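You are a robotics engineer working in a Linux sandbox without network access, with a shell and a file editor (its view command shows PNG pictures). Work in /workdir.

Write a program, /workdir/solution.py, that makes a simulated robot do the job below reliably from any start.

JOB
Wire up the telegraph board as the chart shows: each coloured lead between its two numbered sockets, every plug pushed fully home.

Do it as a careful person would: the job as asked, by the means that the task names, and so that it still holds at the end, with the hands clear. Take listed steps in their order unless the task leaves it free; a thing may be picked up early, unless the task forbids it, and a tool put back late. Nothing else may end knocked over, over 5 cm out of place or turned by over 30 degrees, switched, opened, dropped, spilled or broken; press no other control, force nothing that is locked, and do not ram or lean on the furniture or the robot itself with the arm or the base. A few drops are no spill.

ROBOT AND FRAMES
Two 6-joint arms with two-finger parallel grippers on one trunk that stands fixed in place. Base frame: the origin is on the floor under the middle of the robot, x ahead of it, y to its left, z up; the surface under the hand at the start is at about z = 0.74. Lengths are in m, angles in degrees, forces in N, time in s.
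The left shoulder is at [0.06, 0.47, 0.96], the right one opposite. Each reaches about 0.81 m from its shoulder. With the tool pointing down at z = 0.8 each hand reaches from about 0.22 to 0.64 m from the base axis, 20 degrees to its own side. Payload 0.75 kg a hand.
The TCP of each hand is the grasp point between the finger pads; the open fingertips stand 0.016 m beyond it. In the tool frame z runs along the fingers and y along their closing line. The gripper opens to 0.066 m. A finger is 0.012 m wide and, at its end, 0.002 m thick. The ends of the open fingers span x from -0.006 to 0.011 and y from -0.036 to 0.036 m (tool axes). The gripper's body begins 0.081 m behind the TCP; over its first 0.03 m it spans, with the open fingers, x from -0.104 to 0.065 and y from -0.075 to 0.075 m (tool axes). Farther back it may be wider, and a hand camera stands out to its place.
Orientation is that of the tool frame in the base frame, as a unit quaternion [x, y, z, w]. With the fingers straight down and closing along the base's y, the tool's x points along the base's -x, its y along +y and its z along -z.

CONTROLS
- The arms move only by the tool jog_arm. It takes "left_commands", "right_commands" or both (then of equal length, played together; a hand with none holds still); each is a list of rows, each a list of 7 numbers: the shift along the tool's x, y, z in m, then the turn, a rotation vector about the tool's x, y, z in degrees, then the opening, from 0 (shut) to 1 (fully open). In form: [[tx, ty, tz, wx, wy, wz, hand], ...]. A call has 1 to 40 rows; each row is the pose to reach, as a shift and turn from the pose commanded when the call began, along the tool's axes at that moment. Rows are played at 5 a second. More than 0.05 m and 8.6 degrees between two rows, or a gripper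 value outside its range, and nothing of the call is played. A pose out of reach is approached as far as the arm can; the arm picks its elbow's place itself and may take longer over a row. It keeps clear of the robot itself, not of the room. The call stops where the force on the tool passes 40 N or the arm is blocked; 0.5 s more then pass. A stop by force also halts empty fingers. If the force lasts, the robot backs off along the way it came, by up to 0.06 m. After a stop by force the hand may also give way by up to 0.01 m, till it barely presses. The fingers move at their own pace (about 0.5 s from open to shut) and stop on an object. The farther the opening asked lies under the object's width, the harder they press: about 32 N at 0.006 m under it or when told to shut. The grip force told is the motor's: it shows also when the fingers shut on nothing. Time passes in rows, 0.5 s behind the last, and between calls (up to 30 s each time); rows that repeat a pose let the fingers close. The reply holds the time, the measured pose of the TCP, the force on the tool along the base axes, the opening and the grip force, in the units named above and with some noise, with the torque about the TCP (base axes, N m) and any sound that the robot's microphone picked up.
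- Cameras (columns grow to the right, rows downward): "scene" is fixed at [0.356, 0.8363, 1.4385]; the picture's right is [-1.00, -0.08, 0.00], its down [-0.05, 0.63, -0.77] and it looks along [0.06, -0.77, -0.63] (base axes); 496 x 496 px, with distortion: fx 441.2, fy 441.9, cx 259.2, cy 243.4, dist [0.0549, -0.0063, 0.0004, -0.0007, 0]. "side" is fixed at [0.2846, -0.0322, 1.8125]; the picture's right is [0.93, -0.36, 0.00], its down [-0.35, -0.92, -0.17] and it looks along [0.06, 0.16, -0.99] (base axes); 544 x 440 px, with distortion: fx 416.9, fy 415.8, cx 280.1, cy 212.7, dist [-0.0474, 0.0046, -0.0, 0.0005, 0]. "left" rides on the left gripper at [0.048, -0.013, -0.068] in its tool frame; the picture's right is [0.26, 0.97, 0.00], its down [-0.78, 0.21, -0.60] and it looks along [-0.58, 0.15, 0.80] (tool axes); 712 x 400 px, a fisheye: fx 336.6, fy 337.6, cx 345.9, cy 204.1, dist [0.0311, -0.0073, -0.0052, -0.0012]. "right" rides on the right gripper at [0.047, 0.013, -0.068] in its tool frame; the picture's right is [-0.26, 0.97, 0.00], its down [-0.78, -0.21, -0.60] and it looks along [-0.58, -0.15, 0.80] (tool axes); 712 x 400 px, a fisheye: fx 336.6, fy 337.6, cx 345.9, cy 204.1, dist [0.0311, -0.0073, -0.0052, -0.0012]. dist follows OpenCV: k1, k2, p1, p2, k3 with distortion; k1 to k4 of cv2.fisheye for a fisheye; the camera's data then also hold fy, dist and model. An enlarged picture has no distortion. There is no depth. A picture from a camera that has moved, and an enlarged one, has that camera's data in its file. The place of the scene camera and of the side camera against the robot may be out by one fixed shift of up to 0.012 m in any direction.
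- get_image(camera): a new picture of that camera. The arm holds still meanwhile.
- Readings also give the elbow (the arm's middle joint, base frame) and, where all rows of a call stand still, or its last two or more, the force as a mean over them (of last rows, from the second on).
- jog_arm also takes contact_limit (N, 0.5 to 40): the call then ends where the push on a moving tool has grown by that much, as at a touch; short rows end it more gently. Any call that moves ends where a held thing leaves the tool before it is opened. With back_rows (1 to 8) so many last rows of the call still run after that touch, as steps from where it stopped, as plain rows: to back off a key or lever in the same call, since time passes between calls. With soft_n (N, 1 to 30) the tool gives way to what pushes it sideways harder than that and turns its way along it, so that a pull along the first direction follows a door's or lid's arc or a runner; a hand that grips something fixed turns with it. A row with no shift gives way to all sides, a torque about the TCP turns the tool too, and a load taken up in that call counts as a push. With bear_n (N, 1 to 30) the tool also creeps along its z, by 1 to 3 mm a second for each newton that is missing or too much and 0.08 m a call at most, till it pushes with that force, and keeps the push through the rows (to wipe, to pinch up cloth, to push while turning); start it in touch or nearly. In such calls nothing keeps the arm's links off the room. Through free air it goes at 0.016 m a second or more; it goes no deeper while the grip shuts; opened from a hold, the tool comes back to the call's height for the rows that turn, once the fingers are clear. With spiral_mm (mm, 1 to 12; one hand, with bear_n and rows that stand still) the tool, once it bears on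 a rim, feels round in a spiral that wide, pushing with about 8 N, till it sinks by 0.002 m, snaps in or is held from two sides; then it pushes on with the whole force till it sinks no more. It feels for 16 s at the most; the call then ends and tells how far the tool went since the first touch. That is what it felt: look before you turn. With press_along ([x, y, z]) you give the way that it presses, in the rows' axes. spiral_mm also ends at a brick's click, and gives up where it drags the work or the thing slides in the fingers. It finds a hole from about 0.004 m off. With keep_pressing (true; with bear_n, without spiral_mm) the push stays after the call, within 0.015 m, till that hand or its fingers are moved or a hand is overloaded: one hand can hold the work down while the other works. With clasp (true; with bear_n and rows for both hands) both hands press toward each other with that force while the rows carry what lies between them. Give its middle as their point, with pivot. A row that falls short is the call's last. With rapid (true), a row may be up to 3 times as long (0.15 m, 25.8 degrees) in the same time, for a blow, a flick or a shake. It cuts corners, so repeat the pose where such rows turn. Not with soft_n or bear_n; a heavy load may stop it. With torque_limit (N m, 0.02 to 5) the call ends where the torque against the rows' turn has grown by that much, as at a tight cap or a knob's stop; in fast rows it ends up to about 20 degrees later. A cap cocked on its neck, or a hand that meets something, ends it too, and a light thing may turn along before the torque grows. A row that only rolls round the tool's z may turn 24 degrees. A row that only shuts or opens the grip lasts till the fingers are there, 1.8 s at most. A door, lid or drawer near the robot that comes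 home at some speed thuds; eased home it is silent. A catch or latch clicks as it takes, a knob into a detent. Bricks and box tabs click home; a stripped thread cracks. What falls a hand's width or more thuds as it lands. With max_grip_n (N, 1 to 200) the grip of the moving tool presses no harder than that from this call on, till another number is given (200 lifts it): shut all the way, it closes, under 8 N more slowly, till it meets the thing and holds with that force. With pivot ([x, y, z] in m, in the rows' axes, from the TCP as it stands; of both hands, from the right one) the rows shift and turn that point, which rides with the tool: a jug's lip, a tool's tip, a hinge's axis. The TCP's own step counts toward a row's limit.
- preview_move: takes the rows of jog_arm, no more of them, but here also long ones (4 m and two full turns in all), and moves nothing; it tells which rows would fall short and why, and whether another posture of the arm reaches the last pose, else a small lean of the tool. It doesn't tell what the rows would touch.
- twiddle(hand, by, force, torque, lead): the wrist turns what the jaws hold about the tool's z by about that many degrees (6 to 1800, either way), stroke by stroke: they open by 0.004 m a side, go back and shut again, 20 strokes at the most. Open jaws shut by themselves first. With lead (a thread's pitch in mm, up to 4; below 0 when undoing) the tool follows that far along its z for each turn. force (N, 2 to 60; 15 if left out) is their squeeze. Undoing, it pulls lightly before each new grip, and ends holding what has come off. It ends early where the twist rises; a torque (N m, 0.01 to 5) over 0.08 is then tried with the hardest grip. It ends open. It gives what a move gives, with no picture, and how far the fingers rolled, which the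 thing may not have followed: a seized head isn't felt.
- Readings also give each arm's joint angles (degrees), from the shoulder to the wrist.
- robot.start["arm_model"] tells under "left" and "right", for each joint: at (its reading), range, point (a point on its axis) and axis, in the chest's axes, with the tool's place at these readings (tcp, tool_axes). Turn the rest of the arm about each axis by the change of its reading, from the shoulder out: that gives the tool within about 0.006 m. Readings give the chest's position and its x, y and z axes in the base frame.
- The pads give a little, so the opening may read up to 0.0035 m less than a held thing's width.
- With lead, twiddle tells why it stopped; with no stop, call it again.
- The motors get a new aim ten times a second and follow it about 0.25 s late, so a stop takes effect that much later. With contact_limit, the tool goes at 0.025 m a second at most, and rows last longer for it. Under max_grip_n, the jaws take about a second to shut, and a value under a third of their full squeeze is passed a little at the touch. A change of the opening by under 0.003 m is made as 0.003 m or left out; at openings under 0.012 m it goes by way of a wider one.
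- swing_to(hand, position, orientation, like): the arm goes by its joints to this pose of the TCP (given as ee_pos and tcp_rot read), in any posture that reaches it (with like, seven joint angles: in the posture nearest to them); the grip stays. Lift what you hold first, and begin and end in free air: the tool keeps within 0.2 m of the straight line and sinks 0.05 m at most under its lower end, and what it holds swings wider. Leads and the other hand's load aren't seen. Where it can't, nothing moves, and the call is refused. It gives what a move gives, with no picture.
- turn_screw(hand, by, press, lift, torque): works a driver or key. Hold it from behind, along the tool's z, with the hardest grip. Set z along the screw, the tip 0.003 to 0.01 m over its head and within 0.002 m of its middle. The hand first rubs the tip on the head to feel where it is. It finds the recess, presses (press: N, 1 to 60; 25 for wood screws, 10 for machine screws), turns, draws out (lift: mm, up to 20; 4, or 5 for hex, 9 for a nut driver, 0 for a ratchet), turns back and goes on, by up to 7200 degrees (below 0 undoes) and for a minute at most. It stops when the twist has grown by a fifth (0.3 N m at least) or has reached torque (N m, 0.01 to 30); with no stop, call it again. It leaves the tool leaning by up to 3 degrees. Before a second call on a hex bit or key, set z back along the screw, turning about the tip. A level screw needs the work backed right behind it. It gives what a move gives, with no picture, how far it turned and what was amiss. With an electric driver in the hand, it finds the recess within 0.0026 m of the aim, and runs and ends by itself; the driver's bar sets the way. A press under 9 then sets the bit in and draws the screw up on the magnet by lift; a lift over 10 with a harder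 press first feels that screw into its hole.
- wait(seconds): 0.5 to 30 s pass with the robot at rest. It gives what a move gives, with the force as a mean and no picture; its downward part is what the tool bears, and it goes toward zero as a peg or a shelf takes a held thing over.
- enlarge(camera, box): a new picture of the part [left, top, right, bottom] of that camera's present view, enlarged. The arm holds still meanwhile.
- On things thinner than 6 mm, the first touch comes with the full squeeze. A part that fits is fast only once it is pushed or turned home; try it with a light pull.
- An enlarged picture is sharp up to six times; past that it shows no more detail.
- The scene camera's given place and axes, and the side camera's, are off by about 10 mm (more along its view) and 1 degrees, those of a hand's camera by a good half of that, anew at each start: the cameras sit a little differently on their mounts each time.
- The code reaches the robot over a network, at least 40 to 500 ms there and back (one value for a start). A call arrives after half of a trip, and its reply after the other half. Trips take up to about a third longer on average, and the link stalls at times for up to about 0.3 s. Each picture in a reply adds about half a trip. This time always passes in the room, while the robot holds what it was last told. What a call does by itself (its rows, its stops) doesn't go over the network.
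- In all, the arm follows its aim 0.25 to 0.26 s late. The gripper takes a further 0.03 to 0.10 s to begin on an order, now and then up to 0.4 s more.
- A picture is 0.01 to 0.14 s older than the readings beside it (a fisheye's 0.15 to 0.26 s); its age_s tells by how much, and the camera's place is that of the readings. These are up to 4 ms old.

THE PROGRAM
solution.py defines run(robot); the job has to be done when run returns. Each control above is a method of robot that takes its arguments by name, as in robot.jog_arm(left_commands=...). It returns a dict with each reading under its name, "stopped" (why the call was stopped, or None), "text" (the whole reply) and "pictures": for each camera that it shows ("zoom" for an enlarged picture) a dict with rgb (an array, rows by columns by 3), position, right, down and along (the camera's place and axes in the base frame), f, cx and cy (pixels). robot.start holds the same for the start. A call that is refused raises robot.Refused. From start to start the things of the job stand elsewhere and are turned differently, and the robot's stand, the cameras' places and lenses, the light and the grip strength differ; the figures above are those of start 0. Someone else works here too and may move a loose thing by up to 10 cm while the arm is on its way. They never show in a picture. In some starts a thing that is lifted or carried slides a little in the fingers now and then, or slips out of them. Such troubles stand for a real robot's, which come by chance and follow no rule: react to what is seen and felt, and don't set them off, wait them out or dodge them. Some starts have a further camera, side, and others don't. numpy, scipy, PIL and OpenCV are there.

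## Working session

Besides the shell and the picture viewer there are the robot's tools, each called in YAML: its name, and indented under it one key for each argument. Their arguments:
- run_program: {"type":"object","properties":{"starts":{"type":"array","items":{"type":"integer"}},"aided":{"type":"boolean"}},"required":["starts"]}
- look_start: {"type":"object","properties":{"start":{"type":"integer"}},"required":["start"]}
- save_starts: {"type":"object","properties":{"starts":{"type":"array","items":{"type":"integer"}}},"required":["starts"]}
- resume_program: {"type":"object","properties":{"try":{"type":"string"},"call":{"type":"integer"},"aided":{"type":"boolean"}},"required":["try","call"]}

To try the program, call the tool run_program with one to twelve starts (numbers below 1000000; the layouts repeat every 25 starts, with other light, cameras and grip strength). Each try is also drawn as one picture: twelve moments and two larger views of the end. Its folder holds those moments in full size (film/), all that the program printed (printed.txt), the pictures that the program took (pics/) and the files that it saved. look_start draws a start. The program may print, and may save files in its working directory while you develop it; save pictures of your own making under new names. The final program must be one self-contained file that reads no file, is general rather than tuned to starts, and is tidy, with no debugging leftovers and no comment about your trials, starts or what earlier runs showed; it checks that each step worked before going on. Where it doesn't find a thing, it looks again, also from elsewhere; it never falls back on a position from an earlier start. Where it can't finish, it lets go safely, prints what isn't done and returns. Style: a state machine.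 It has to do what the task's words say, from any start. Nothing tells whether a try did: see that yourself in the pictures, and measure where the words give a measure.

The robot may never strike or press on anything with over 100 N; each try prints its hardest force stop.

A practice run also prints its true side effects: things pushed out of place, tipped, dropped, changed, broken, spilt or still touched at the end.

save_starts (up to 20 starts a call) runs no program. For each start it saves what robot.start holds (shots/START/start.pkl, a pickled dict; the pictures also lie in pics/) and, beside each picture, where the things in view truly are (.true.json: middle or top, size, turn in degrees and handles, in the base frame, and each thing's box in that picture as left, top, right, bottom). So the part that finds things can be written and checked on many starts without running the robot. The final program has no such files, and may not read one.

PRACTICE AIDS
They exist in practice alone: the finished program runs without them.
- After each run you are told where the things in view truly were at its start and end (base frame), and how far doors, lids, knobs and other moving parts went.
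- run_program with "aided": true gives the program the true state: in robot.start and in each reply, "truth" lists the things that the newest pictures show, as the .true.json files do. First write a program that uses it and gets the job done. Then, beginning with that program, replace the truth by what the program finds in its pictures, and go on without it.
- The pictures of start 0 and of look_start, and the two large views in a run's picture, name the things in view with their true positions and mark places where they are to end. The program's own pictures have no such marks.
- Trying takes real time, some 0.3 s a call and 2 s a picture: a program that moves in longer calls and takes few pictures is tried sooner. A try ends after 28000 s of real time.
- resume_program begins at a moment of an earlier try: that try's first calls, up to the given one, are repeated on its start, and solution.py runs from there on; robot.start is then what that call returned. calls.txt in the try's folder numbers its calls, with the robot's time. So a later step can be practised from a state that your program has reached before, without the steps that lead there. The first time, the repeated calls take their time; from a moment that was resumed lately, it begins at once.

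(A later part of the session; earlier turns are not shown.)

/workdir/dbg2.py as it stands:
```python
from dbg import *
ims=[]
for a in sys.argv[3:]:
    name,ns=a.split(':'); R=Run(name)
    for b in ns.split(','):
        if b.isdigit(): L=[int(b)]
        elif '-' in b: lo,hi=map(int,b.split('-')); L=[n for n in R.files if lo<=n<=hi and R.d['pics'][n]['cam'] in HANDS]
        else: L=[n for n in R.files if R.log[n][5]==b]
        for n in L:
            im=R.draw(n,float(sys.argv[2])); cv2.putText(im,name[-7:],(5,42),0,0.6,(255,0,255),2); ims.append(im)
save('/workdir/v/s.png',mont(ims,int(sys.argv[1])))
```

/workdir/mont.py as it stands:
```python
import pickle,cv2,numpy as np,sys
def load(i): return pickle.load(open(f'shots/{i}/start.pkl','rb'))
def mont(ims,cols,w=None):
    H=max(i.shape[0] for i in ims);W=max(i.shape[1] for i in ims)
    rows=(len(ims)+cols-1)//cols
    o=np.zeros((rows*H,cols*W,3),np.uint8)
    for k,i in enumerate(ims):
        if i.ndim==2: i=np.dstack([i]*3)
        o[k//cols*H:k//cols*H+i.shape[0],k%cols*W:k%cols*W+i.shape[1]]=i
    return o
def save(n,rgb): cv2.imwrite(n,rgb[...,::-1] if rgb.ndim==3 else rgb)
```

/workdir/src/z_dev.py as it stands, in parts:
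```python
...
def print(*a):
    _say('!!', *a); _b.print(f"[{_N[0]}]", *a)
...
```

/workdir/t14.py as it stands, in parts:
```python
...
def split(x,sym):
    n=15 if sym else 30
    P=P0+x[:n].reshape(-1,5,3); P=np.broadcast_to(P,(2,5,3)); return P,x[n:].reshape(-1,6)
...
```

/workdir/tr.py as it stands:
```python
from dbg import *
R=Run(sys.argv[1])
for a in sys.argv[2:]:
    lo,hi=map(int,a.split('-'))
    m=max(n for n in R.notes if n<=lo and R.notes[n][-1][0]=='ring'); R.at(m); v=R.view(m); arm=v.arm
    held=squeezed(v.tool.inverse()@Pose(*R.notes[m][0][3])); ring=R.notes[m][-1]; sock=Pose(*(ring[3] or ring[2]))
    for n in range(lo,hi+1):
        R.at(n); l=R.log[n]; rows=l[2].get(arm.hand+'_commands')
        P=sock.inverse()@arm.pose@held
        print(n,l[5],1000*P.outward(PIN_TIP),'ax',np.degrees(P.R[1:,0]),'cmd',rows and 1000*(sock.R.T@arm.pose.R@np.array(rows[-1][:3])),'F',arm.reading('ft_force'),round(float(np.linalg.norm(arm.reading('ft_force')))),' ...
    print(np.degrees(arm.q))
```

View /workdir/v/s.png

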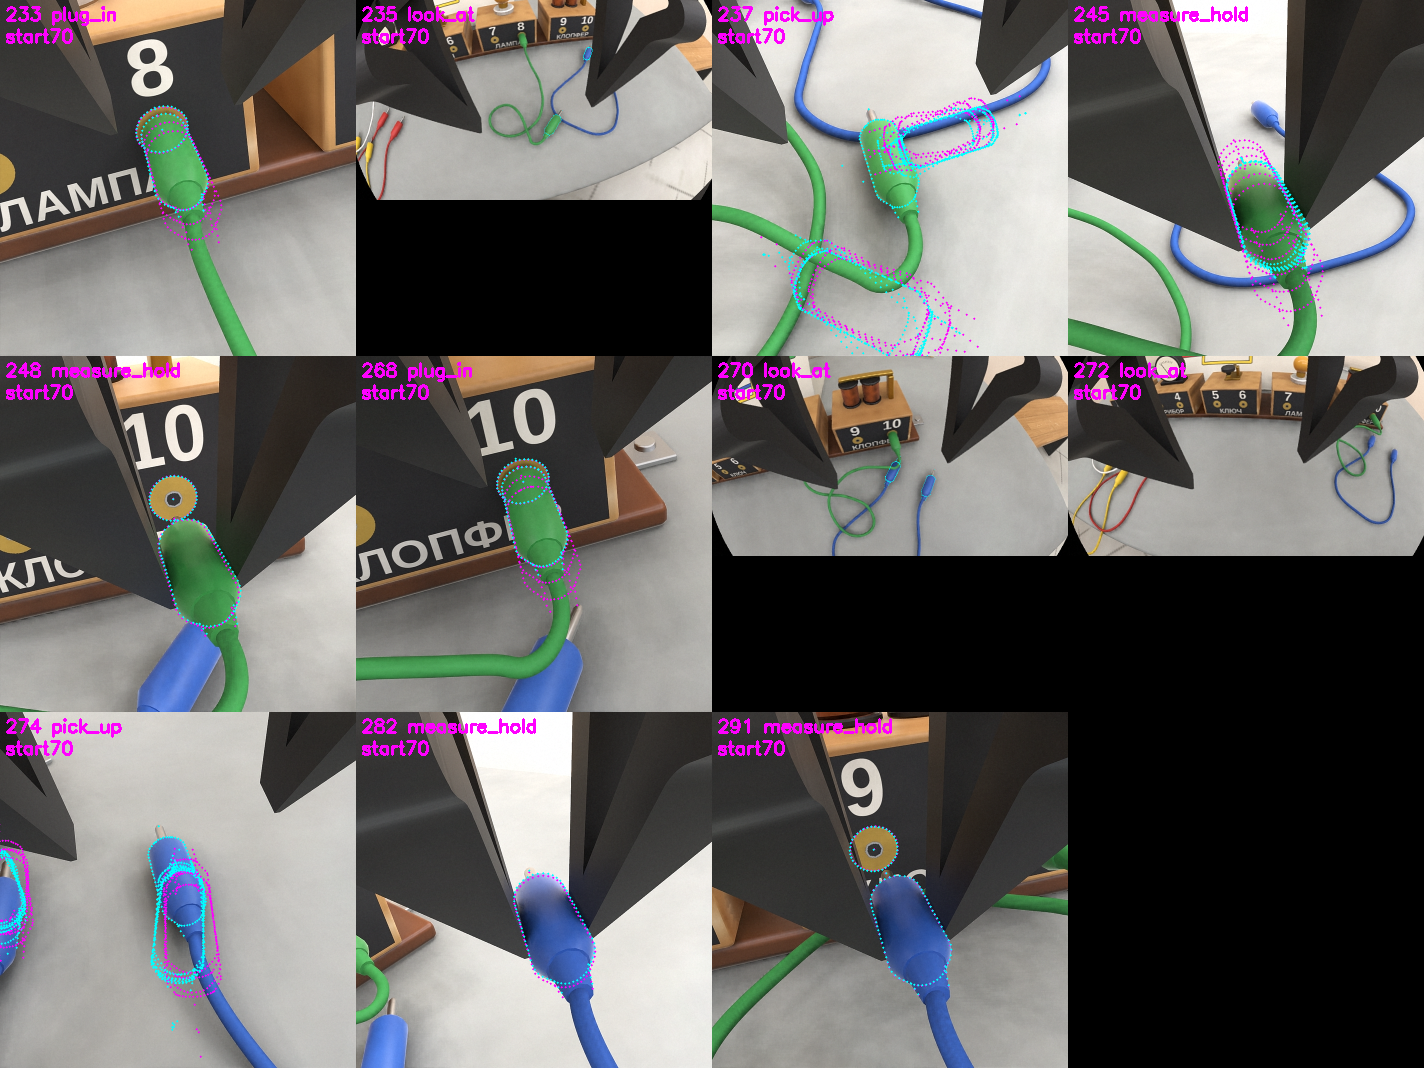

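```bash
cd /workdir && cat ends.py; python3 ends.py 3 1.0 031; for s in 86 67 69 74 66; do echo == $s; grep -E "pick_up|lay_down|draw_free" runs/031_start$s/out.txt | cut -c1-110 | grep -B1 -A4 lay_down | head -14; done
```

```text
import cv2,glob,sys,os
from mont import *
ims=[]
for a in sys.argv[3:]:
    for d in sorted(glob.glob(f'/workdir/runs/{a}*')):
        im=cv2.imread(sorted(glob.glob(d+'/film/*'))[-1])[...,::-1].copy(); s=float(sys.argv[2])
        im=cv2.resize(im,None,fx=s,fy=s,interpolation=cv2.INTER_AREA); cv2.putText(im,os.path.basename(d),(5,42),0,0.6,(255,0,255),2); ims.append(im)
save('/workdir/v/s.png',mont(ims,int(sys.argv[1])))
== 86
[90] pick_up white l (22, 0, 0) [409. 187. 747.] h-68 -> 3 cost 0.0
[99] lay_down white l (22, 0, 0) [407. 188. 750.] h-64 -> [448. 179. 746.] h0 cost 0.4
[111] pick_up white l (22, 0, 0) [455. 186. 746.] h-46 -> 3 cost 0.1
[152] pick_up green l (22, 0, 0) [474.  92. 746.] h17 -> [368. -21. 746.] h0 cost 0.3
[163] draw_free
[169] lay_down green l (22, 0, 0) [474.  92. 747.] h17 -> [368. -21. 746.] h0 cost 0.3
[181] pick_up green r (22, 0, 0) [391. -55. 746.] h-29 -> 10 cost 0.0
[217] pick_up green r (22, 5, 0) [401. -74. 746.] h-91 -> 8 cost 2.0
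[261] pick_up blue r (22, 0, 0) [ 360. -217.  746.] h3 -> 9 cost 0.1
[271] draw_free
--
[385] pick_up yellow l (35, 0, 0) [406.   8. 746.] h-28 -> 7 cost 1.6
[398] lay_down yellow l (35, 0, 0) [406.   7. 751.] h-27 -> [408.  59. 746.] h30 cost 1.9
[410] pick_up yellow l (28, 0, 0) [422.  71. 746.] h-56 -> 7 cost 2.5
== 67
[135] draw_free
[141] lay_down green l (22, 0, 0) [455. 148. 745.] h-19 -> [370. -18. 746.] h0 cost 0.4
[154] pick_up green r (22, 0, 0) [396. -48. 746.] h-31 -> 10 cost 0.0
[174] lay_down green r (22, 0, 0) [ 444. -182.  810.] h1 -> [ 451. -117.  746.] h0 cost 0.2
[186] pick_up green r (22, 0, 0) [ 448. -115.  745.] h2 -> 10 cost 0.0
[224] pick_up green r (28, 0, 0) [400. -90. 746.] h100 -> 8 cost 0.2
[277] pick_up blue r (22, 0, 0) [ 437. -245.  745.] h-35 -> 9 cost 0.0
[286] draw_free
== 69
[62] draw_free
[68] lay_down white r (22, 0, 0) [464.  -7. 748.] h34 -> [378.  10. 748.] h0 cost 0.2
[78] pick_up white l (22, 0, 0) [378.  11. 748.] h-3 -> 3 cost 0.0
[113] pick_up white l (22, 0, 0) [360.  88. 747.] h-64 -> 1 cost 0.0
[147] pick_up green l (35, 5, 0) [466. 167. 748.] h-28 -> 8 cost 3.1
[157] draw_free
== 74
[138] draw_free
[144] lay_down green l (22, 0, 0) [416. 102. 748.] h-17 -> [368. -17. 748.] h0 cost 0.3
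[155] pick_up green r (22, 0, 0) [385. -51. 748.] h-28 -> 10 cost 0.0
[192] pick_up green r (28, 0, 0) [394. -66. 748.] h97 -> 8 cost 0.2
[228] pick_up blue r (18, 0, 0) [ 417. -209.  747.] h39 -> 9 cost 0.2
[238] draw_free
== 66
[59] draw_free
[65] lay_down white r (22, 0, 0) [443. -54. 748.] h28 -> [368.  43. 747.] h28 cost 0.5
[77] pick_up white l (18, 0, 0) [368.  43. 747.] h26 -> 1 cost 0.1
[110] pick_up white l (22, 0, 0) [320.  78. 748.] h-110 -> 3 cost 0.0
[170] pick_up green l (22, 0, 0) [423. 107. 748.] h-79 -> [369. -17. 747.] h0 cost 0.4
[180] draw_free
[186] lay_down green l (22, 0, 0) [422. 105. 747.] h-79 -> [369. -17. 747.] h0 cost 0.4
[198] pick_up green r (22, 0, 0) [382. -48. 747.] h5 -> 10 cost 0.0
[234] pick_up green r (28, 0, 0) [380. -22. 747.] h67 -> 8 cost 0.2
[271] pick_up blue r (28, -10, 0) [ 504. -275.  747.] h26 -> 9 cost 2.1
[281] draw_free
```

View /workdir/v/s.png

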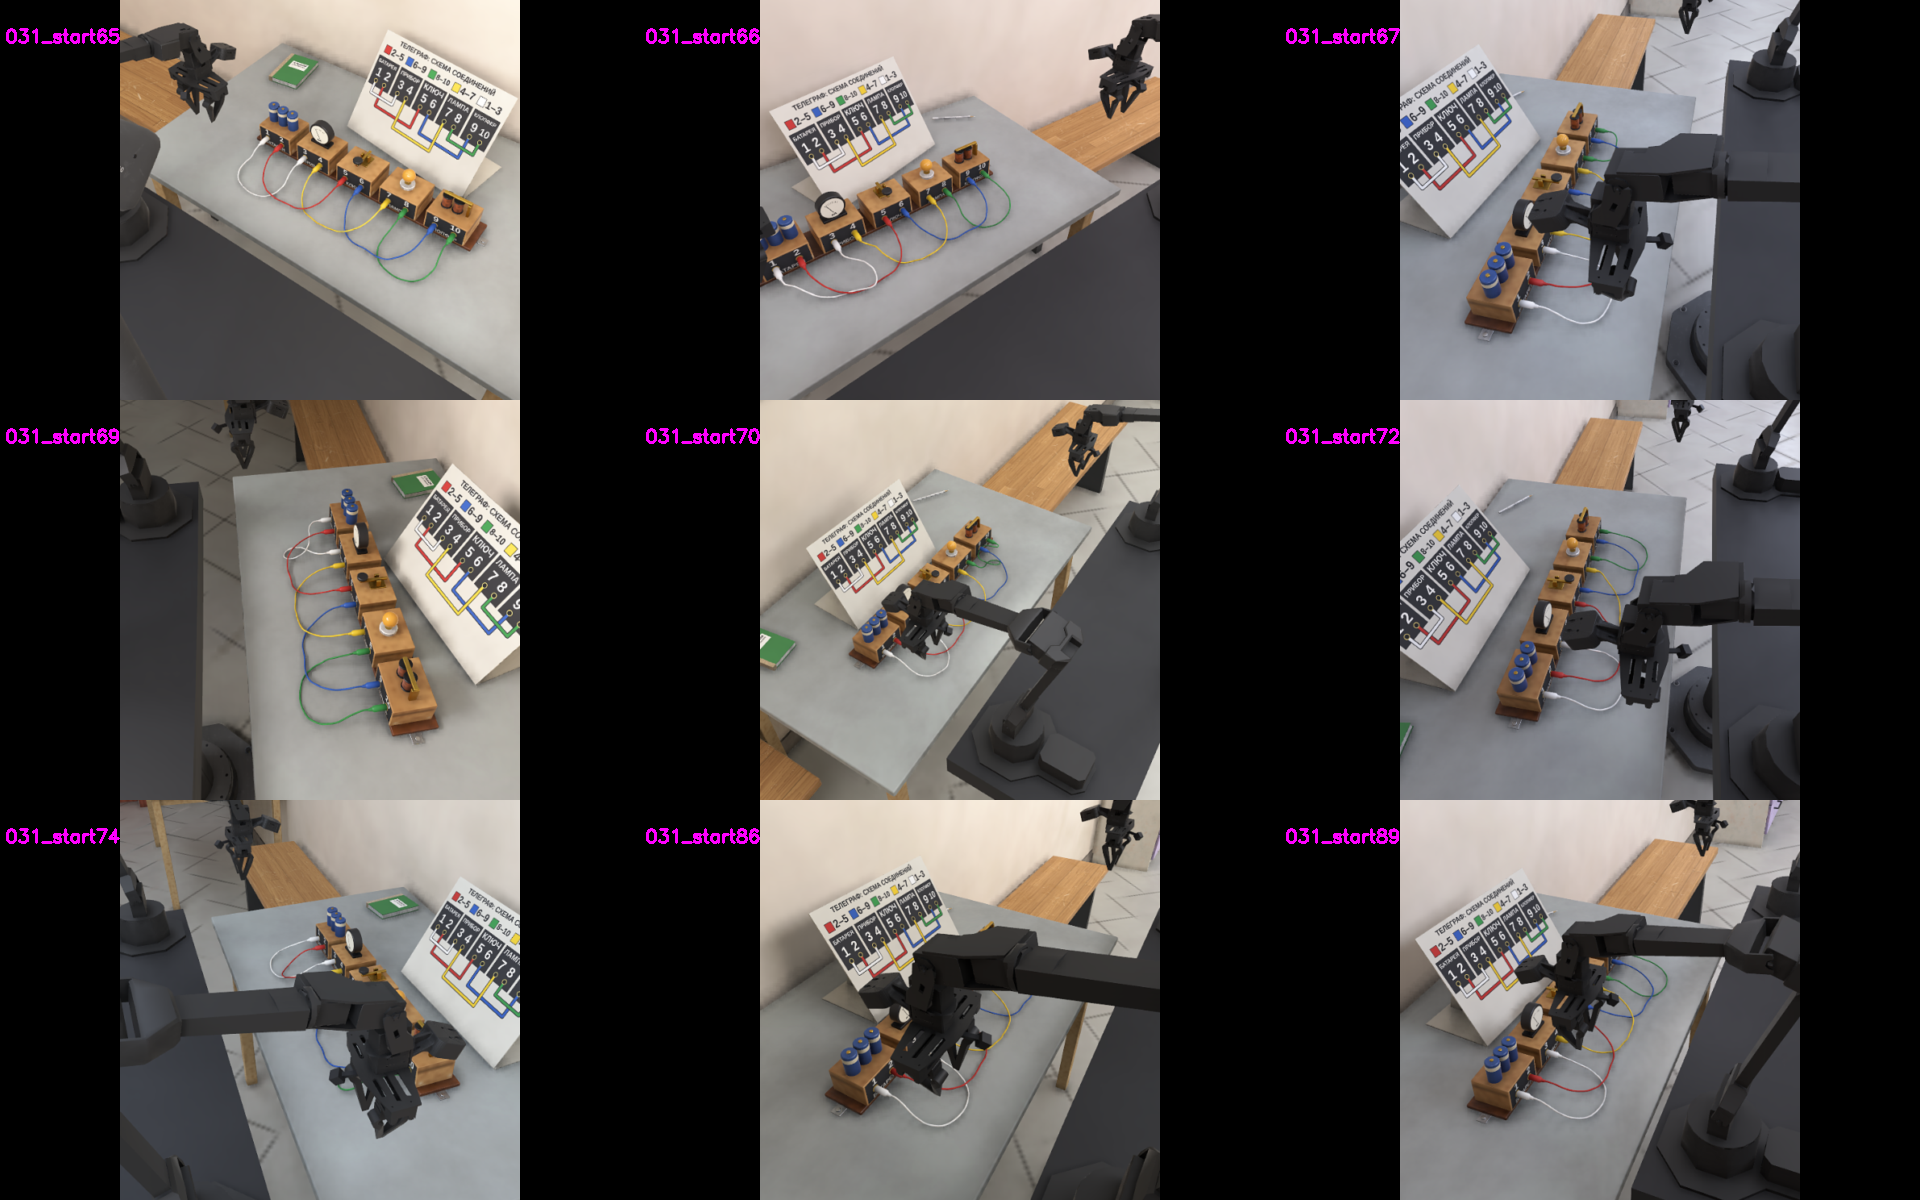

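```bash
cd /workdir && cat > t59.py <<'EOF'
import glob,re,sys,numpy as np
G=[];big=[]
for a in sys.argv[1:]:
  for d in sorted(glob.glob(f'/workdir/runs/{a}*')):
    t=open(d+'/out.txt').read()
    if '] inspect' not in t: continue
    head,tail=t.rsplit('] inspect',1)
    for m in re.finditer(r'gap (\d+) ([-\d.]+) .*ag ([\d.]+) ring (\S+)',tail):
        G.append(float(m[2]))
        if float(m[2])>0.7: big.append((d[-2:],m[1],m[2],m[3],m[4][:4],re.findall(rf'gap {m[1]} ([-\d.]+)',head)))
print(len(G),np.histogram(G,np.arange(-1.45,2,0.3))[0],np.arange(-1.45,2,0.3).round(2))
for b in big: print(b)
EOF
python3 t59.py 029 030 031
```

```text
179 [ 1  1 14 58 54 18 15 10  4  4  0] [-1.45 -1.15 -0.85 -0.55 -0.25  0.05  0.35  0.65  0.95  1.25  1.55  1.85]
('53', '5', '1.4', '0.97', 'None', ['-0.0'])
('53', '9', '0.8', '0.99', 'None', ['0.7'])
('59', '4', '1.1', '0.96', 'None', ['0.0'])
('68', '5', '0.9', '0.97', 'None', ['0.2'])
('60', '4', '0.8', '0.93', 'None', ['-0.1'])
('60', '8', '1.0', '0.96', '[-0.', ['0.4'])
('81', '8', '1.0', '0.96', 'None', ['1.1', '0.1'])
('88', '1', '0.8', '0.99', '[-0.', ['0.5'])
('65', '1', '1.0', '1.0', 'None', ['3.5', '0.1'])
('66', '7', '1.3', '1.0', 'None', ['1.1'])
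('67', '7', '0.9', '0.73', 'None', ['0.7'])
('70', '9', '1.5', '0.98', '[-0.', ['1.5', '1.9', '1.7'])
('74', '4', '1.5', '0.75', 'None', ['-0.6'])
```

```bash
cd /workdir && python3 tr.py 031_start69 166-173 | cut -c1-150; python3 tr.py 031_start67 236-246 | cut -c1-150;  python3 tr.py 031_start66 333-343 | cut -c1-150; python3 tr.py 031_start89 106-124 | cut -c1-150
```

```text
166 measure_hold [-21.3 -10.7   0.6] ax [0.  0.2] cmd None F [-6.7, 10.2, 3.4] 13 T [-0.07, -0.1, -0.12] 0.012 
167 move [-17.7   1.8  -8.2] ax [ 0.2 -0.5] cmd [ 3.2 11.4  7.8] F [7.3, -10.8, -6.2] 14 T [0.14, 0.05, 0.1] 0.012 
168 nudge [-16.4   3.4  -8.2] ax [-0.2 -0.7] cmd [ 5.8 -0.5  2.8] F [-0.1, -1.3, -4.5] 5 T [-0.01, 0.09, 0.05] 0.012 
169 nudge [-10.5   0.6  -0.2] ax [-0.3  0.3] cmd [ 5.8 -1.   2.8] F [-2.0, 3.2, -2.6] 5 T [-0.21, 0.02, -0.07] 0.012 
170 nudge [-3.8 -1.7  9.5] ax [0.2 0.6] cmd [ 3.9 -0.4  0.1] F [-5.5, 7.9, 0.1] 10 T [-0.11, -0.1, -0.16] 0.012 
171 nudge [-1.9 -2.  11.5] ax [0.4 0.6] cmd [ 0.7  0.4 -3.2] F [-8.2, 9.1, 3.1] 13 T [0.04, -0.02, -0.01] 0.012 
172 nudge [-0.5 -1.2 11.4] ax [-0.   0.7] cmd [19.7 17.7  4.8] F [-3.9, -1.3, 0.1] 4 T [0.18, 0.01, 0.04] 0.012 
173 nudge [-0.1 -1.6 10.4] ax [-0.4  0.2] cmd [16.2 10.1  7.6] F [-13.3, 4.8, -1.1] 14 T [0.04, -0.02, -0.08] 0.012 
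[ 51.2  53.7  64.  -34.3  31.9  79.4]
236 move [-19.8 142.2   2.4] ax [-0.8  7. ] cmd [ 29.    9.4 -33.9] F [-6.7, -7.9, 1.9] 11 T [0.16, -0.11, 0.14] 0.012 
237 measure_hold [-19.8 142.2   2.4] ax [-0.8  7. ] cmd None F [-6.7, -7.9, 1.9] 11 T [0.16, -0.11, 0.14] 0.012 
238 move [-20.7 133.3  -4.1] ax [-0.8  7.6] cmd [ 0.8 -8.3  8.7] F [7.4, 9.1, -4.6] 13 T [-0.14, 0.1, -0.12] 0.012 
239 nudge [-17.5 130.   -4. ] ax [-0.8  7.6] cmd [5.8 0.8 3.1] F [0.0, 0.0, -5.2] 5 T [-0.09, 0.06, -0.04] 0.012 
240 nudge [-11.7 133.5   3.3] ax [-0.6  8.5] cmd [5.7 1.9 2.7] F [-0.8, -2.2, -4.1] 5 T [0.24, -0.03, 0.07] 0.012 
241 nudge [ -4.6 135.5  11.1] ax [-0.7  9. ] cmd [4.1 0.8 0. ] F [-5.0, -4.3, -1.0] 7 T [0.13, -0.12, 0.15] 0.012 
242 nudge [ -3.5 136.4  12.7] ax [-0.7  9.1] cmd [ 0.9 -0.4 -3.2] F [-5.4, -6.3, 1.7] 8 T [0.05, 0.0, 0.05] 0.012 
243 nudge [ -2.5 135.9  12.4] ax [-0.7  9.1] cmd [ 0.8 -0.7 -3.1] F [-4.0, -3.9, 2.3] 6 T [-0.15, 0.16, -0.12] 0.012 
244 nudge [ -0.4 134.5   6.9] ax [-0.9  9. ] cmd [ 3.1 -0.4 -3.2] F [-6.1, -7.2, 2.9] 10 T [-0.15, 0.14, -0.16] 0.012 
245 nudge [  0.  135.1   6.6] ax [-0.2  8.6] cmd [ 19.2 -15.2   8. ] F [-10.9, -3.9, 1.9] 12 T [-0.15, 0.01, -0.05] 0.012 
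246 nudge [  0.  134.8   7.1] ax [-0.5  8.6] cmd [13.9 -8.7  8.1] F [-14.8, -3.5, -3.3] 16 T [0.22, 0.09, 0.21] 0.012 
[ 47.7  49.2  71.  -31.3  40.2  73. ]
333 move [-21.1   1.9  -7.6] ax [ 0.3 -0.9] cmd [ 2.9  8.3 12.4] F [9.0, -9.9, -4.5] 14 T [0.06, 0.15, 0.1] 0.0121 
334 nudge [-16.5   1.7  -3.6] ax [-0.2 -0.4] cmd [ 5.7 -1.3  2.9] F [1.6, -2.3, -2.8] 4 T [0.06, 0.1, 0.04] 0.0121 
335 nudge [-9.3 -1.8  6.4] ax [-0.2  0.6] cmd [ 5.8 -1.7  2.2] F [-4.1, 3.7, -1.3] 6 T [-0.14, -0.01, 0.03] 0.0121 
336 nudge [-4.1 -2.3 10.5] ax [-0.1  0.8] cmd [ 4.   0.7 -2.7] F [-7.7, 7.9, 1.3] 11 T [-0.13, -0.11, -0.04] 0.0121 
337 nudge [-3.9 -1.9  7.7] ax [0.  0.5] cmd [ 0.8  0.9 -3.1] F [-7.1, 7.7, 0.9] 11 T [0.01, 0.08, 0.07] 0.0121 
338 nudge [-2.6 -1.7  6. ] ax [0.1 0.8] cmd [ 0.8  1.  -3.1] F [-3.0, 3.4, 2.5] 5 T [0.09, 0.15, 0.06] 0.0121 
339 nudge [-1.5 -1.5  4. ] ax [0.1 0.7] cmd [ 0.8  1.1 -3. ] F [-2.2, 1.9, 2.6] 4 T [0.06, 0.18, 0.07] 0.0121 
340 nudge [-0.3 -1.6  3.7] ax [0.1 1. ] cmd [ 0.1  1.2 -2.5] F [0.1, -1.4, 3.0] 3 T [0.09, 0.11, 0.05] 0.0121 
341 nudge [-0.3  1.3 -2.7] ax [0.1 0.5] cmd [ 3.1  1.  -2.3] F [-7.2, 6.5, 1.7] 10 T [0.04, 0.08, 0.06] 0.0121 
342 nudge [-0.3  0.1 -3.3] ax [0.3 0.3] cmd [ 2.9 -1.2  1.7] F [-11.1, 10.0, 3.0] 15 T [-0.06, -0.09, 0.0] 0.0121 
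343 nudge [-0.2  0.1 -3.5] ax [0.2 0.1] cmd [15.1 12.5  4.5] F [-17.8, 9.3, 2.8] 20 T [-0.04, -0.1, -0.03] 0.0121 
[ 45.2  52.3  61.2 -13.8  52.6  57.6]
106 move [-16.1   0.4  -0.7] ax [-0.6  2.5] cmd [ 3.1  3.3 -4.3] F [-4.0, 0.2, 3.1] 5 T [0.06, -0.02, 0.04] 0.0125 
107 measure_hold [-16.1   0.4  -0.7] ax [-0.6  2.5] cmd None F [-4.0, 0.2, 3.1] 5 T [0.06, -0.02, 0.04] 0.0125 
108 nudge [-13.5   0.7  -1.3] ax [-0.7  3.3] cmd [ 0.1  0.7 -2.1] F [-2.0, 0.4, 1.7] 3 T [0.19, 0.01, 0.03] 0.0125 
109 nudge [-9.7  0.7  0.7] ax [-0.4  4.6] cmd [ 1.5 -0.1  0. ] F [1.1, 0.4, 0.3] 1 T [-0.08, -0.04, -0.06] 0.0125 
110 nudge [-11.7   0.5  -1.1] ax [-0.6  4. ] cmd [ 2.8 -1.1  1.1] F [-4.2, 1.7, 2.2] 5 T [-0.1, -0.01, -0.1] 0.0125 
111 nudge [-8.8  0.2  0.7] ax [-0.7  4.6] cmd [ 3.6 -0.4  1.7] F [-4.7, 1.0, 3.0] 6 T [-0.09, -0.03, 0.04] 0.0125 
112 nudge [-8.4 -0.2  0.9] ax [-1.1  4.7] cmd [ 0.6 -0.5  1.1] F [-4.8, 0.4, 1.8] 5 T [0.04, -0.02, -0.01] 0.0125 
113 nudge [-7.8 -0.3  1. ] ax [-1.   4.4] cmd [ 0.6 -0.3  1. ] F [-4.0, 1.5, 0.6] 4 T [-0.07, 0.01, -0.12] 0.0125 
114 nudge [-7.8 -0.3  0.8] ax [-1.   4.3] cmd [ 0.6 -0.2  0.9] F [-2.5, 0.9, 0.0] 3 T [-0.1, -0.03, -0.14] 0.0125 
115 nudge [-8.3 -0.4  0.6] ax [-1.   4.2] cmd [-0.1 -0.2  1.1] F [-1.8, 1.2, -1.4] 3 T [-0.13, 0.01, -0.11] 0.0125 
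116 nudge [-5.3 -1.1  2.5] ax [-1.1  4.3] cmd [ 2.8 -0.3  1.1] F [-2.7, 1.0, 0.1] 3 T [-0.13, -0.01, -0.13] 0.0125 
117 nudge [-1.8 -1.9  4.3] ax [-1.1  4.5] cmd [ 2.9  0.1 -0. ] F [-4.2, 1.8, 0.6] 5 T [-0.13, -0.03, -0.13] 0.0125 
118 nudge [ 2.3 -0.8  5.7] ax [-1.2  4.9] cmd [ 3.   0.7 -1.2] F [-5.5, 1.3, 3.1] 6 T [0.01, -0.02, 0.01] 0.0125 
119 nudge [ 5.6 -0.5  7.5] ax [-0.2  5.8] cmd [ 5.  -0.3  4.3] F [-10.4, -0.1, 3.1] 11 T [-0.25, 0.07, 0.02] 0.0125 
120 nudge [ 5.6 -1.1  7. ] ax [-1.3  5.2] cmd [ 2.3 -2.2  2.5] F [-9.1, -0.1, -0.3] 9 T [0.06, 0.15, 0.18] 0.0125 
121 nudge [ 5.6 -1.4  6.9] ax [-1.4  5.1] cmd [ 4.3 -2.6  3.3] F [-12.5, 0.4, 2.2] 13 T [0.0, 0.02, -0.01] 0.0125 
122 nudge [ 6.8 -2.   7.6] ax [-1.3  5.6] cmd [ 5.7 -2.1  4.8] F [-19.7, 2.7, 1.2] 20 T [-0.23, 0.15, -0.12] 0.0125 
123 nudge [10.  -1.9 10.9] ax [-0.5  7.1] cmd [0.5 2.8 0.5] F [-15.0, 0.3, 1.7] 15 T [-0.02, -0.01, -0.03] 0.0119 
124 relax [ 9.8 -1.9 10.6] ax [-0.4  6.9] cmd [-7.6  1.5 -4.3] F [-0.7, 0.9, -2.9] 3 T [0.1, -0.01, 0.01] 0.0119 
[ 10.   19.  131.6 -85.2  15.7  93. ]
```

```bash
cd /workdir && awk -F'[][]' '$2>=60 && $2<=175' runs/031_start89/out.txt | cut -c1-220; python3 dbg2.py 5 0.4 031_start89:90-160
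```

```text
[60]   hold [ 4.3 14. ] p35.1 -> [ 3.7 14. ] p34.4 ag 0.86/2
[60] draw_free
[69]   hold [ 3.7 14. ] p34.4 -> [ 4.2 13. ] p35.4 ag 0.91/1
[84]   push 3 IN snap n 8 6 ring [ 0.  -0.4 -0.6] entry [-1.4  0.6  0.2] idle 5.0 4.6/12 5.2/12 8.1/10 8.3/13 9.8/19 14.1/14 14.4/19 
[87]   gap 3 -0.5 [ 0.3 -1. ] ag 1.0 ring [-0.   0.1  0.2]
[89] pick_up white l (18, 10, 0) [338. 444. 742.] h8 -> 1 cost 1.6
[100]   grasp ('body', np.float64(-0.0235)) w 0.0125 off [-8.1 -0.4 19.1] plug dz -0.4 open 27.0
[102]   hold [-8.1 18.7] p19.0 -> [-9.6 18.1] p21.2 ag 0.85/6
[105]   hold [-9.6 18.1] p21.2 -> [-7.3 14.5] p25.8 ag 0.83/6
[107]   hold [-7.3 14.5] p25.8 -> [-12.2  19. ] p28.6 ag 0.85/6
[124]   push 1 IN SILENT n 11 5 ring [ 0.  -0.1 -0.1] entry [ 1.1 -1.3  1.8] idle 3.0 5.2/6 8.5/10 8.4/9 8.5/12 9.7/20 13.0/15 
[127]   gap 1 None None ag 0.09 ring [-0.  -0.   0.2]
[133] !! confirm: the plug has left socket 1
[133] recover
[137] pick_up white l (35, 0, 0) [460. 442. 742.] h23 -> 1 cost 2.1
[144]   grasp ('body', np.float64(-0.0145)) w 0.0118 off [ 4.2  0.1 12.3] plug dz -0.2 open 28.0
[146]   hold [ 4.4 12. ] p34.8 -> [ 4.3 10.4] p37.1 ag 0.95/1
[149]   hold [ 4.3 10.4] p37.1 -> [ 4.5 10. ] p37.8 ag 0.89/1
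[164]   push 1 IN snap n 7 7 ring [ 0.  -0.7 -0.7] entry [-1.2  0.5  0.5] idle 5.0 5.0/10 7.9/7 8.3/9 8.9/12 10.4/17 12.2/14 14.6/17 14.9/27 
[167]   gap 1 -0.7 [ 0.6 -0.9] ag 1.0 ring [-0.   0.   0.1]
[171] pick_up green l (28, 0, 0) [382. 206. 743.] h9 -> 8 cost 0.5
```

View /workdir/v/s.png

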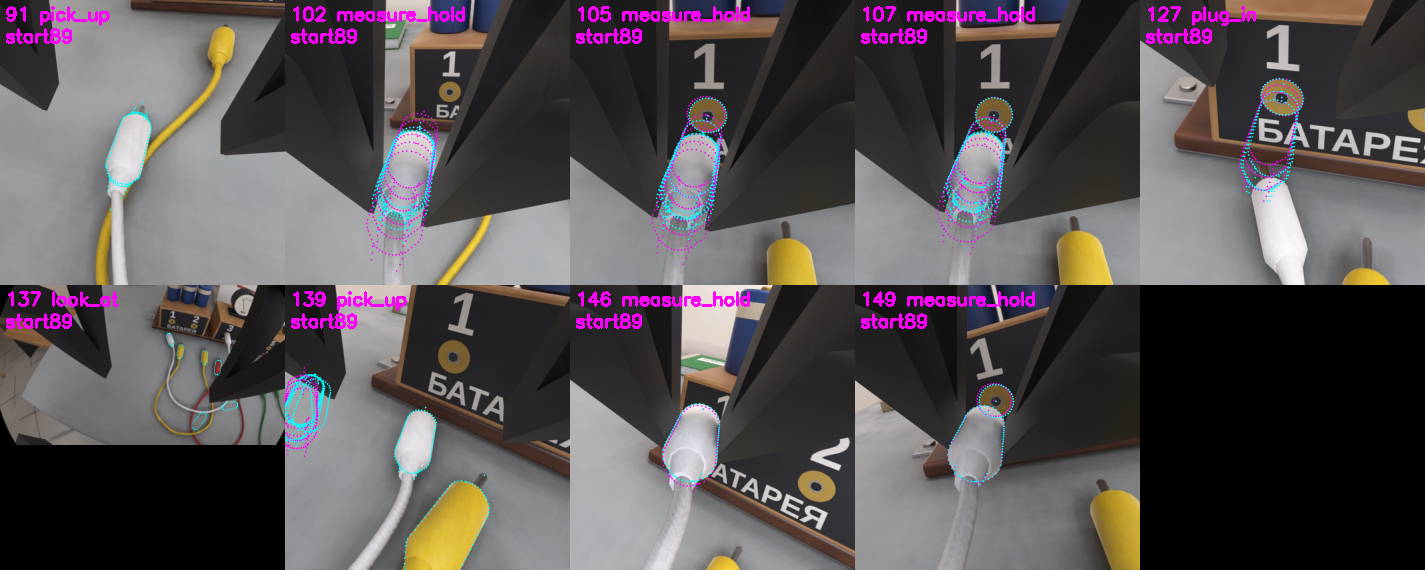

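```bash
cd /workdir && cat > t57.py <<'EOF'
import glob,re,sys
from collections import defaultdict,Counter
T=defaultdict(Counter); W=defaultdict(Counter)
for d in sorted(glob.glob('/workdir/runs/029*')+glob.glob('/workdir/runs/03*')):
    p=None
    if d[-11:] in('029_start56','029_start63'): continue
    for l in open(d+'/out.txt'):
        m=re.search(r"grasp \('body', (?:np.float64\()?([-\d.]+)\)+ w ([\d.]+)",l)
        if m: p=round(float(m[1]),4); w=m[2]
        m=re.search(r'push (\d+) (\w+) (\w+) n (\d+)',l)
        if m and int(m[4])>0 and p: T[p][m[2]+' '+m[3]]+=1; W[w][m[2]+' '+m[3]]+=1; p=None
        if '!! insert' in l and p: T[p][l.split('insert:')[1][:30]]+=1; p=None
for k in sorted(T): print(k,dict(T[k]))
for k in sorted(W): print(k,dict(W[k]))
EOF
python3 t57.py; awk -F'[][]' '$2>=152 && $2<=175' runs/031_start67/out.txt | cut -c1-160;  awk -F'[][]' '$2>=360 && $2<=560' runs/031_start72/out.txt | grep -v hold | cut -c1-130
```

```text
-0.0235 {'IN SILENT': 2, 'IN snap': 1}
-0.0205 {'IN snap': 1}
-0.0175 {'IN snap': 6}
-0.0145 {'IN snap': 160, 'IN SILENT': 7, ' a pose is out of the left arm': 1, 'JAM SILENT': 4, ' the plug is held too near its': 1}
0.0117 {'IN snap': 10}
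0.0118 {'IN snap': 74, 'IN SILENT': 3, 'JAM SILENT': 1}
0.0119 {'IN snap': 22}
0.012 {'IN snap': 48, 'IN SILENT': 4, 'JAM SILENT': 2}
0.0121 {'IN snap': 3, 'JAM SILENT': 1}
0.0122 {'IN snap': 7}
0.0123 {'IN snap': 1}
0.0124 {'IN snap': 2}
0.0125 {'IN snap': 1, 'IN SILENT': 1}
0.0126 {'IN SILENT': 1}
[154] pick_up green r (22, 0, 0) [396. -48. 746.] h-31 -> 10 cost 0.0
[165]   grasp ('body', np.float64(-0.0145)) w 0.012 off [ 2.8  0.9 12. ] plug dz 1.1 open 28.1
[167]   hold [ 2.6 11.6] p22.1 -> [5.5 8.2] p16.4 ag 0.91/3
[171]   hold [5.5 8.2] p16.4 -> [5.4 8.4] p14.8 ag 1.00/1
[171] !! insert: the plug is held too near its pin
[171] recover
[174] lay_down green r (22, 0, 0) [ 444. -182.  810.] h1 -> [ 451. -117.  746.] h0 cost 0.2
[379]   push 4 IN snap n 8 7 ring [0.  0.  0.1] entry [0.4 0.1 0.4] idle 7.0 3.5/13 5.5/14 6.4/7 7.8/15 8.6/23 11.3/19 13.5/20 13.
[382]   gap 4 -0.3 [-0.1  0.1] ag 0.98 ring [-0.  -0.2  0.4]
[386] pick_up red l (28, 0, 0) [486. 201. 747.] h28 -> 5 cost 0.2
[394]   grasp ('body', np.float64(-0.0145)) w 0.0119 off [ 3.9  1.4 12.1] plug dz 0.4 open 22.8
[396] !! put back
[396] lay_down red l (28, 0, 0) [486. 201. 748.] h29 -> [486. 201. 748.] h29 cost 0.2
[412] pick_up red l (28, 0, 0) [484. 200. 747.] h29 -> 5 cost 0.2
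[424]   grasp ('cord', -0.04) w 0.001 off [-19.7   0.6  24.9] plug dz 0.1 open 11.2
[425] lay_down red l (28, 0, 0) [485. 200. 747.] h28 -> [390. 179. 747.] h0 cost 0.4
[426] !! lay_down: the left arm was stopped: stopped in row 5 (left hand): the force on the tool passed its limit at 49 N (the rea
[426] recover
[427] lay_down red l (28, 0, 0) [485. 200. 747.] h28 -> [456. 201. 747.] h14 cost 0.4
[440] pick_up red l (22, 0, 0) [458. 204. 747.] h24 -> 5 cost 0.0
[448]   grasp ('body', np.float64(-0.0175)) w 0.0119 off [ 1.4  0.8 12.7] plug dz 0.2 open 28.1
[450] !! put back
[450] lay_down red l (22, 0, 0) [458. 203. 748.] h23 -> [458. 203. 748.] h23 cost 0.0
[463] pick_up red l (22, 0, 0) [457. 202. 747.] h23 -> 5 cost 0.0
[473]   grasp ('body', np.float64(-0.0145)) w 0.0119 off [ 1.7 -1.9 12.3] plug dz 0.3 open 28.1
[475] draw_free
[476] !! draw_free: the left arm was stopped: stopped in row 7 (left hand): the force on the tool passed its limit at 40 N (the re
[476] recover
[477] lay_down red l (22, 0, 0) [458. 202. 748.] h22 -> [442. 201. 747.] h-2 cost 0.0
[490] pick_up red l (22, 0, 0) [454. 251. 747.] h8 -> 2 cost 0.0
[500]   grasp ('cord', -0.04) w 0.0007 off [-19.7   1.3  21.3] plug dz -0.0 open 11.2
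[501] lay_down red l (22, 0, 0) [454. 251. 747.] h8 -> [450. 159. 747.] h0 cost 0.2
[515] pick_up red l (22, 0, 0) [451. 156. 747.] h-11 -> 5 cost 0.0
[524]   grasp ('body', np.float64(-0.0145)) w 0.0119 off [ 5.4  1.7 11.3] plug dz -0.1 open 19.5
[526] draw_free
[552]   push 5 IN snap n 8 8 ring [-0.  -0.2 -0. ] entry [-0.5 -1.3 -0.1] idle 7.0 0.6/13 2.9/8 4.5/15 5.4/12 8.0/14 8.6/20 9.1/21
[555]   gap 5 0.3 [0.3 0.4] ag 1.0 ring [-0.   0.2  0.2]
[557] pick_up red l (22, 0, 0) [399. 295. 747.] h48 -> 2 cost 0.0
```

```bash
cd /workdir && awk -F'[][]' '$2>=280 && $2<=380' runs/031_start72/out.txt | grep -v hold | cut -c1-130; python3 dbg2.py 5 0.45 031_start72:383-528
```

```text
[288]   push 6 IN snap n 7 8 ring [-0.  -0.1 -0.2] entry [ 0.7 -1.   0. ] idle 8.0 1.0/14 3.2/6 5.7/9 7.6/15 8.6/18 9.0/13 10.0/19
[291]   gap 6 -0.4 [ 0.2 -0.4] ag 1.0 ring [-0.  -0.1  0. ]
[305] pick_up yellow l (35, 0, 0) [477. 352. 747.] h38 -> 7 cost 1.7
[316]   grasp ('body', np.float64(-0.0145)) w 0.0119 off [ 1.  -2.7 14. ] plug dz 0.8 open 27.7
[318] draw_free
[345]   push 7 IN snap n 7 9 ring [-0.  -0.3  0.1] entry [-0.9 -1.6  0.2] idle 7.0 -0.9/13 -0.0/10 3.4/17 5.6/13 7.0/17 7.4/16 9.5
[348]   gap 7 -0.5 [0.7 0.3] ag 1.0 ring [-0.   0.7 -0.6]
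[350] pick_up yellow l (22, 0, 0) [407. 175. 747.] h61 -> 4 cost 0.0
[358]   grasp ('body', np.float64(-0.0145)) w 0.0119 off [ 3.2  0.1 11.7] plug dz 0.2 open 27.4
[379]   push 4 IN snap n 8 7 ring [0.  0.  0.1] entry [0.4 0.1 0.4] idle 7.0 3.5/13 5.5/14 6.4/7 7.8/15 8.6/23 11.3/19 13.5/20 13.
```

View /workdir/v/s.png

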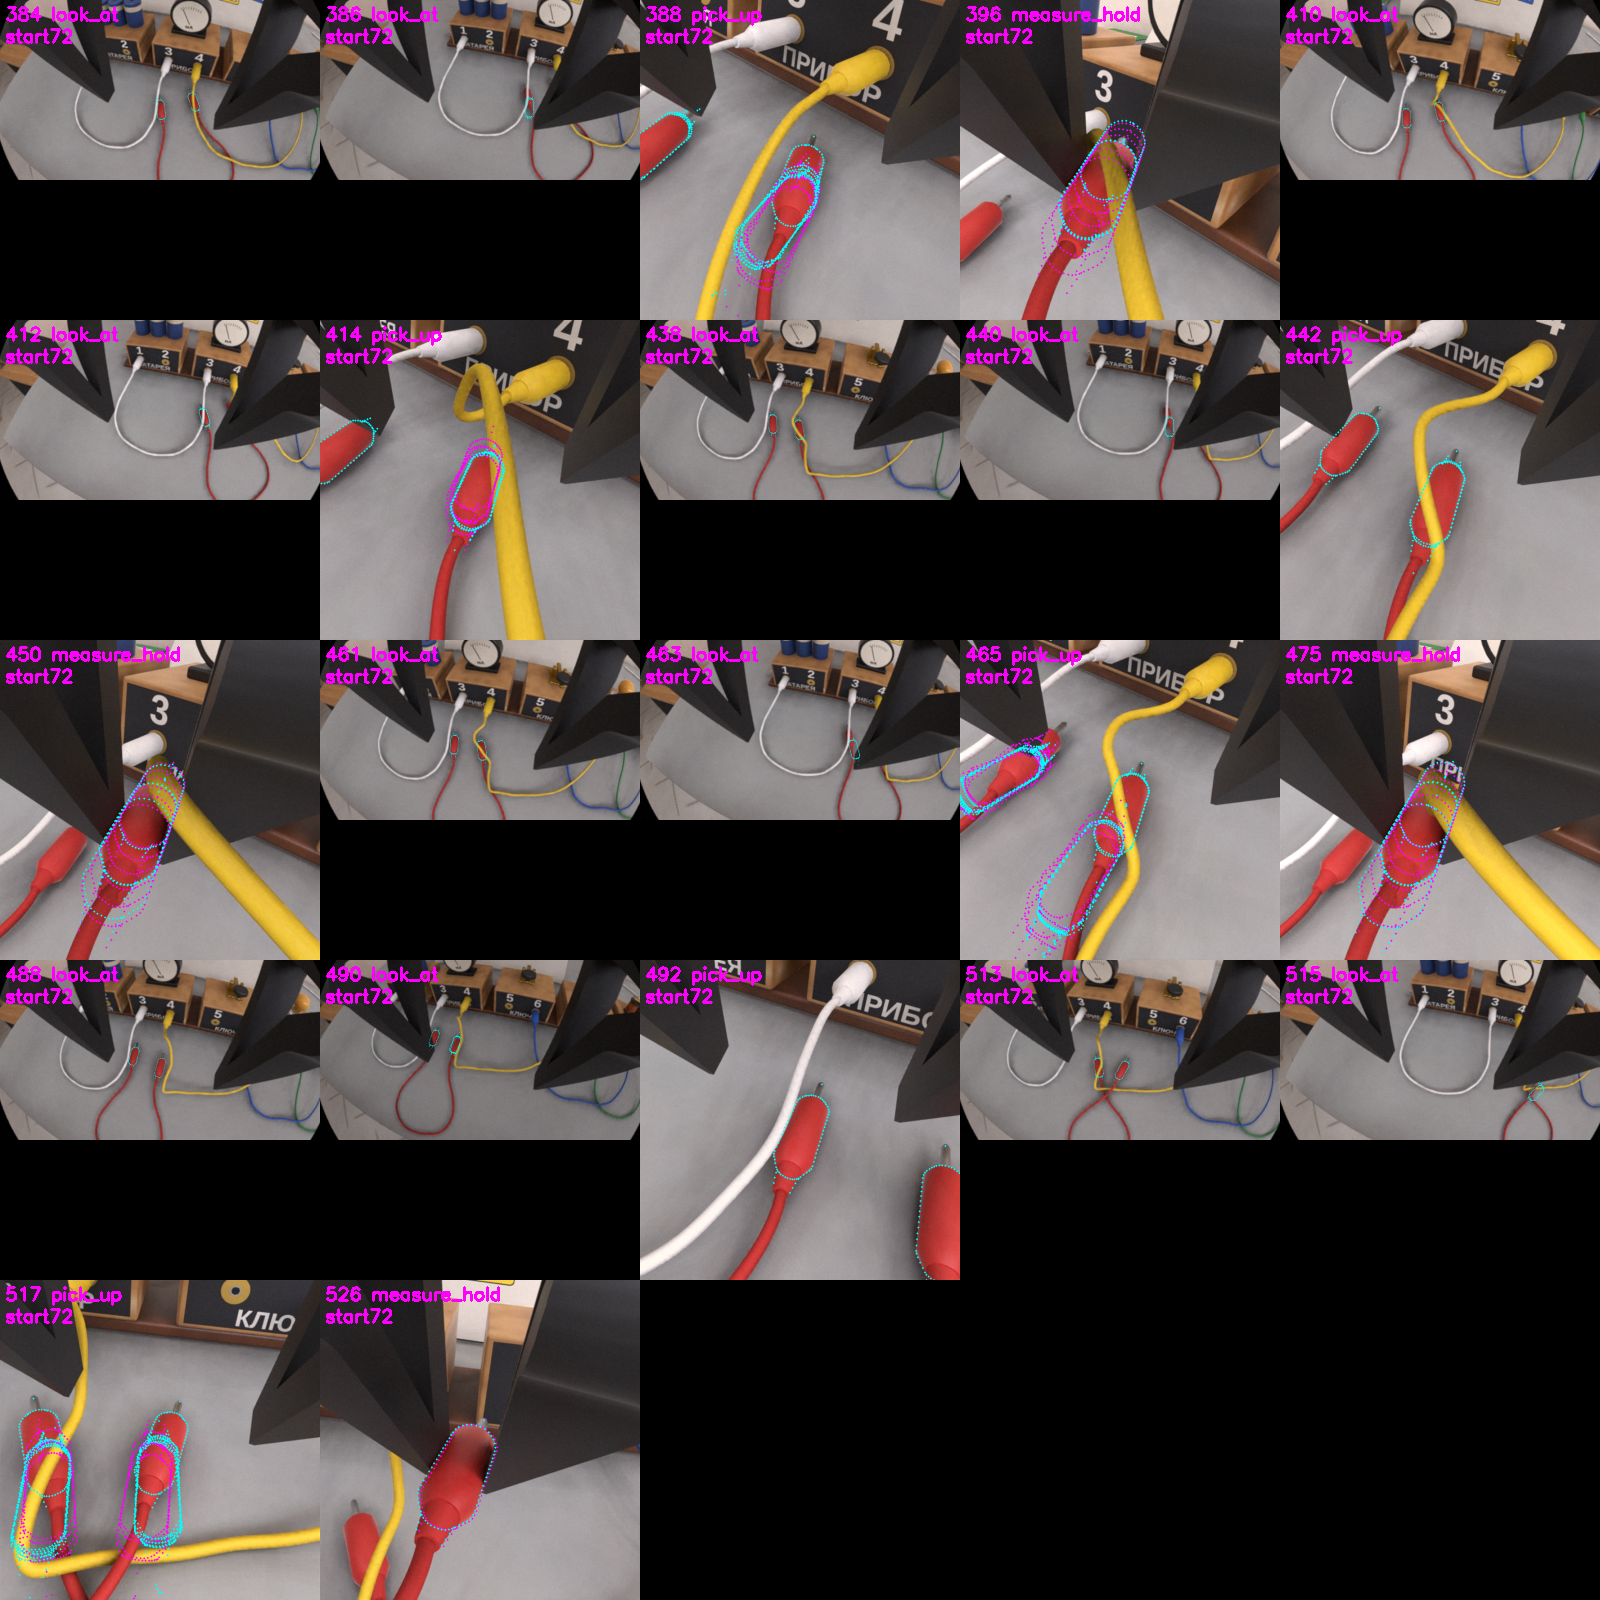

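```bash
cd /workdir && ls shots | tr '\n' ' '; ls shots/0/pics; python3 - <<'EOF'
import json
d=json.load(open('/workdir/shots/0/pics/000_scene.true.json')) if __import__('os').path.exists('/workdir/shots/0/pics/000_scene.true.json') else None
print(str(d)[:700])
EOF
```

```text
0 1 10 11 12 13 14 15 16 17 18 19 2 20 21 22 23 24 25 26 27 28 29 3 30 31 32 33 34 35 36 37 38 39 4 5 6 7 8 9 000_left.json
000_left.png
000_left.true.json
000_right.json
000_right.png
000_right.true.json
000_scene.json
000_scene.png
000_scene.true.json
000_side.json
000_side.png
000_side.true.json
{'time_s': 0.0, 'things': [{'name': 'red lead', 'centre': [0.334, 0.211, 0.743], 'corners': [[0.391, 0.275, 0.746], [0.273, 0.227, 0.742], [0.317, 0.151, 0.742], [0.418, 0.228, 0.747]], 'top_z': 0.747, 'box': [244, 288, 314, 331]}, {'name': 'red plug', 'centre': [0.415, 0.289, 0.746], 'size': [0.013, 0.013, 0.044], 'yaw': -61.0, 'tilt': 90, 'foot_top_z': [0.74, 0.753], 'box': [230, 328, 255, 339]}, {'name': 'red plug', 'centre': [0.443, 0.241, 0.747], 'size': [0.013, 0.013, 0.044], 'yaw': -62.0, 'tilt': 89, 'foot_top_z': [0.74, 0.753], 'box': [220, 309, 244, 319]}, {'name': 'blue lead', 'centre': [0.285, -0.162, 0.742], 'corners': [[0.246, -0.112, 0.741], [0.234, -0.201, 0.74], [0.362, -0.20
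```

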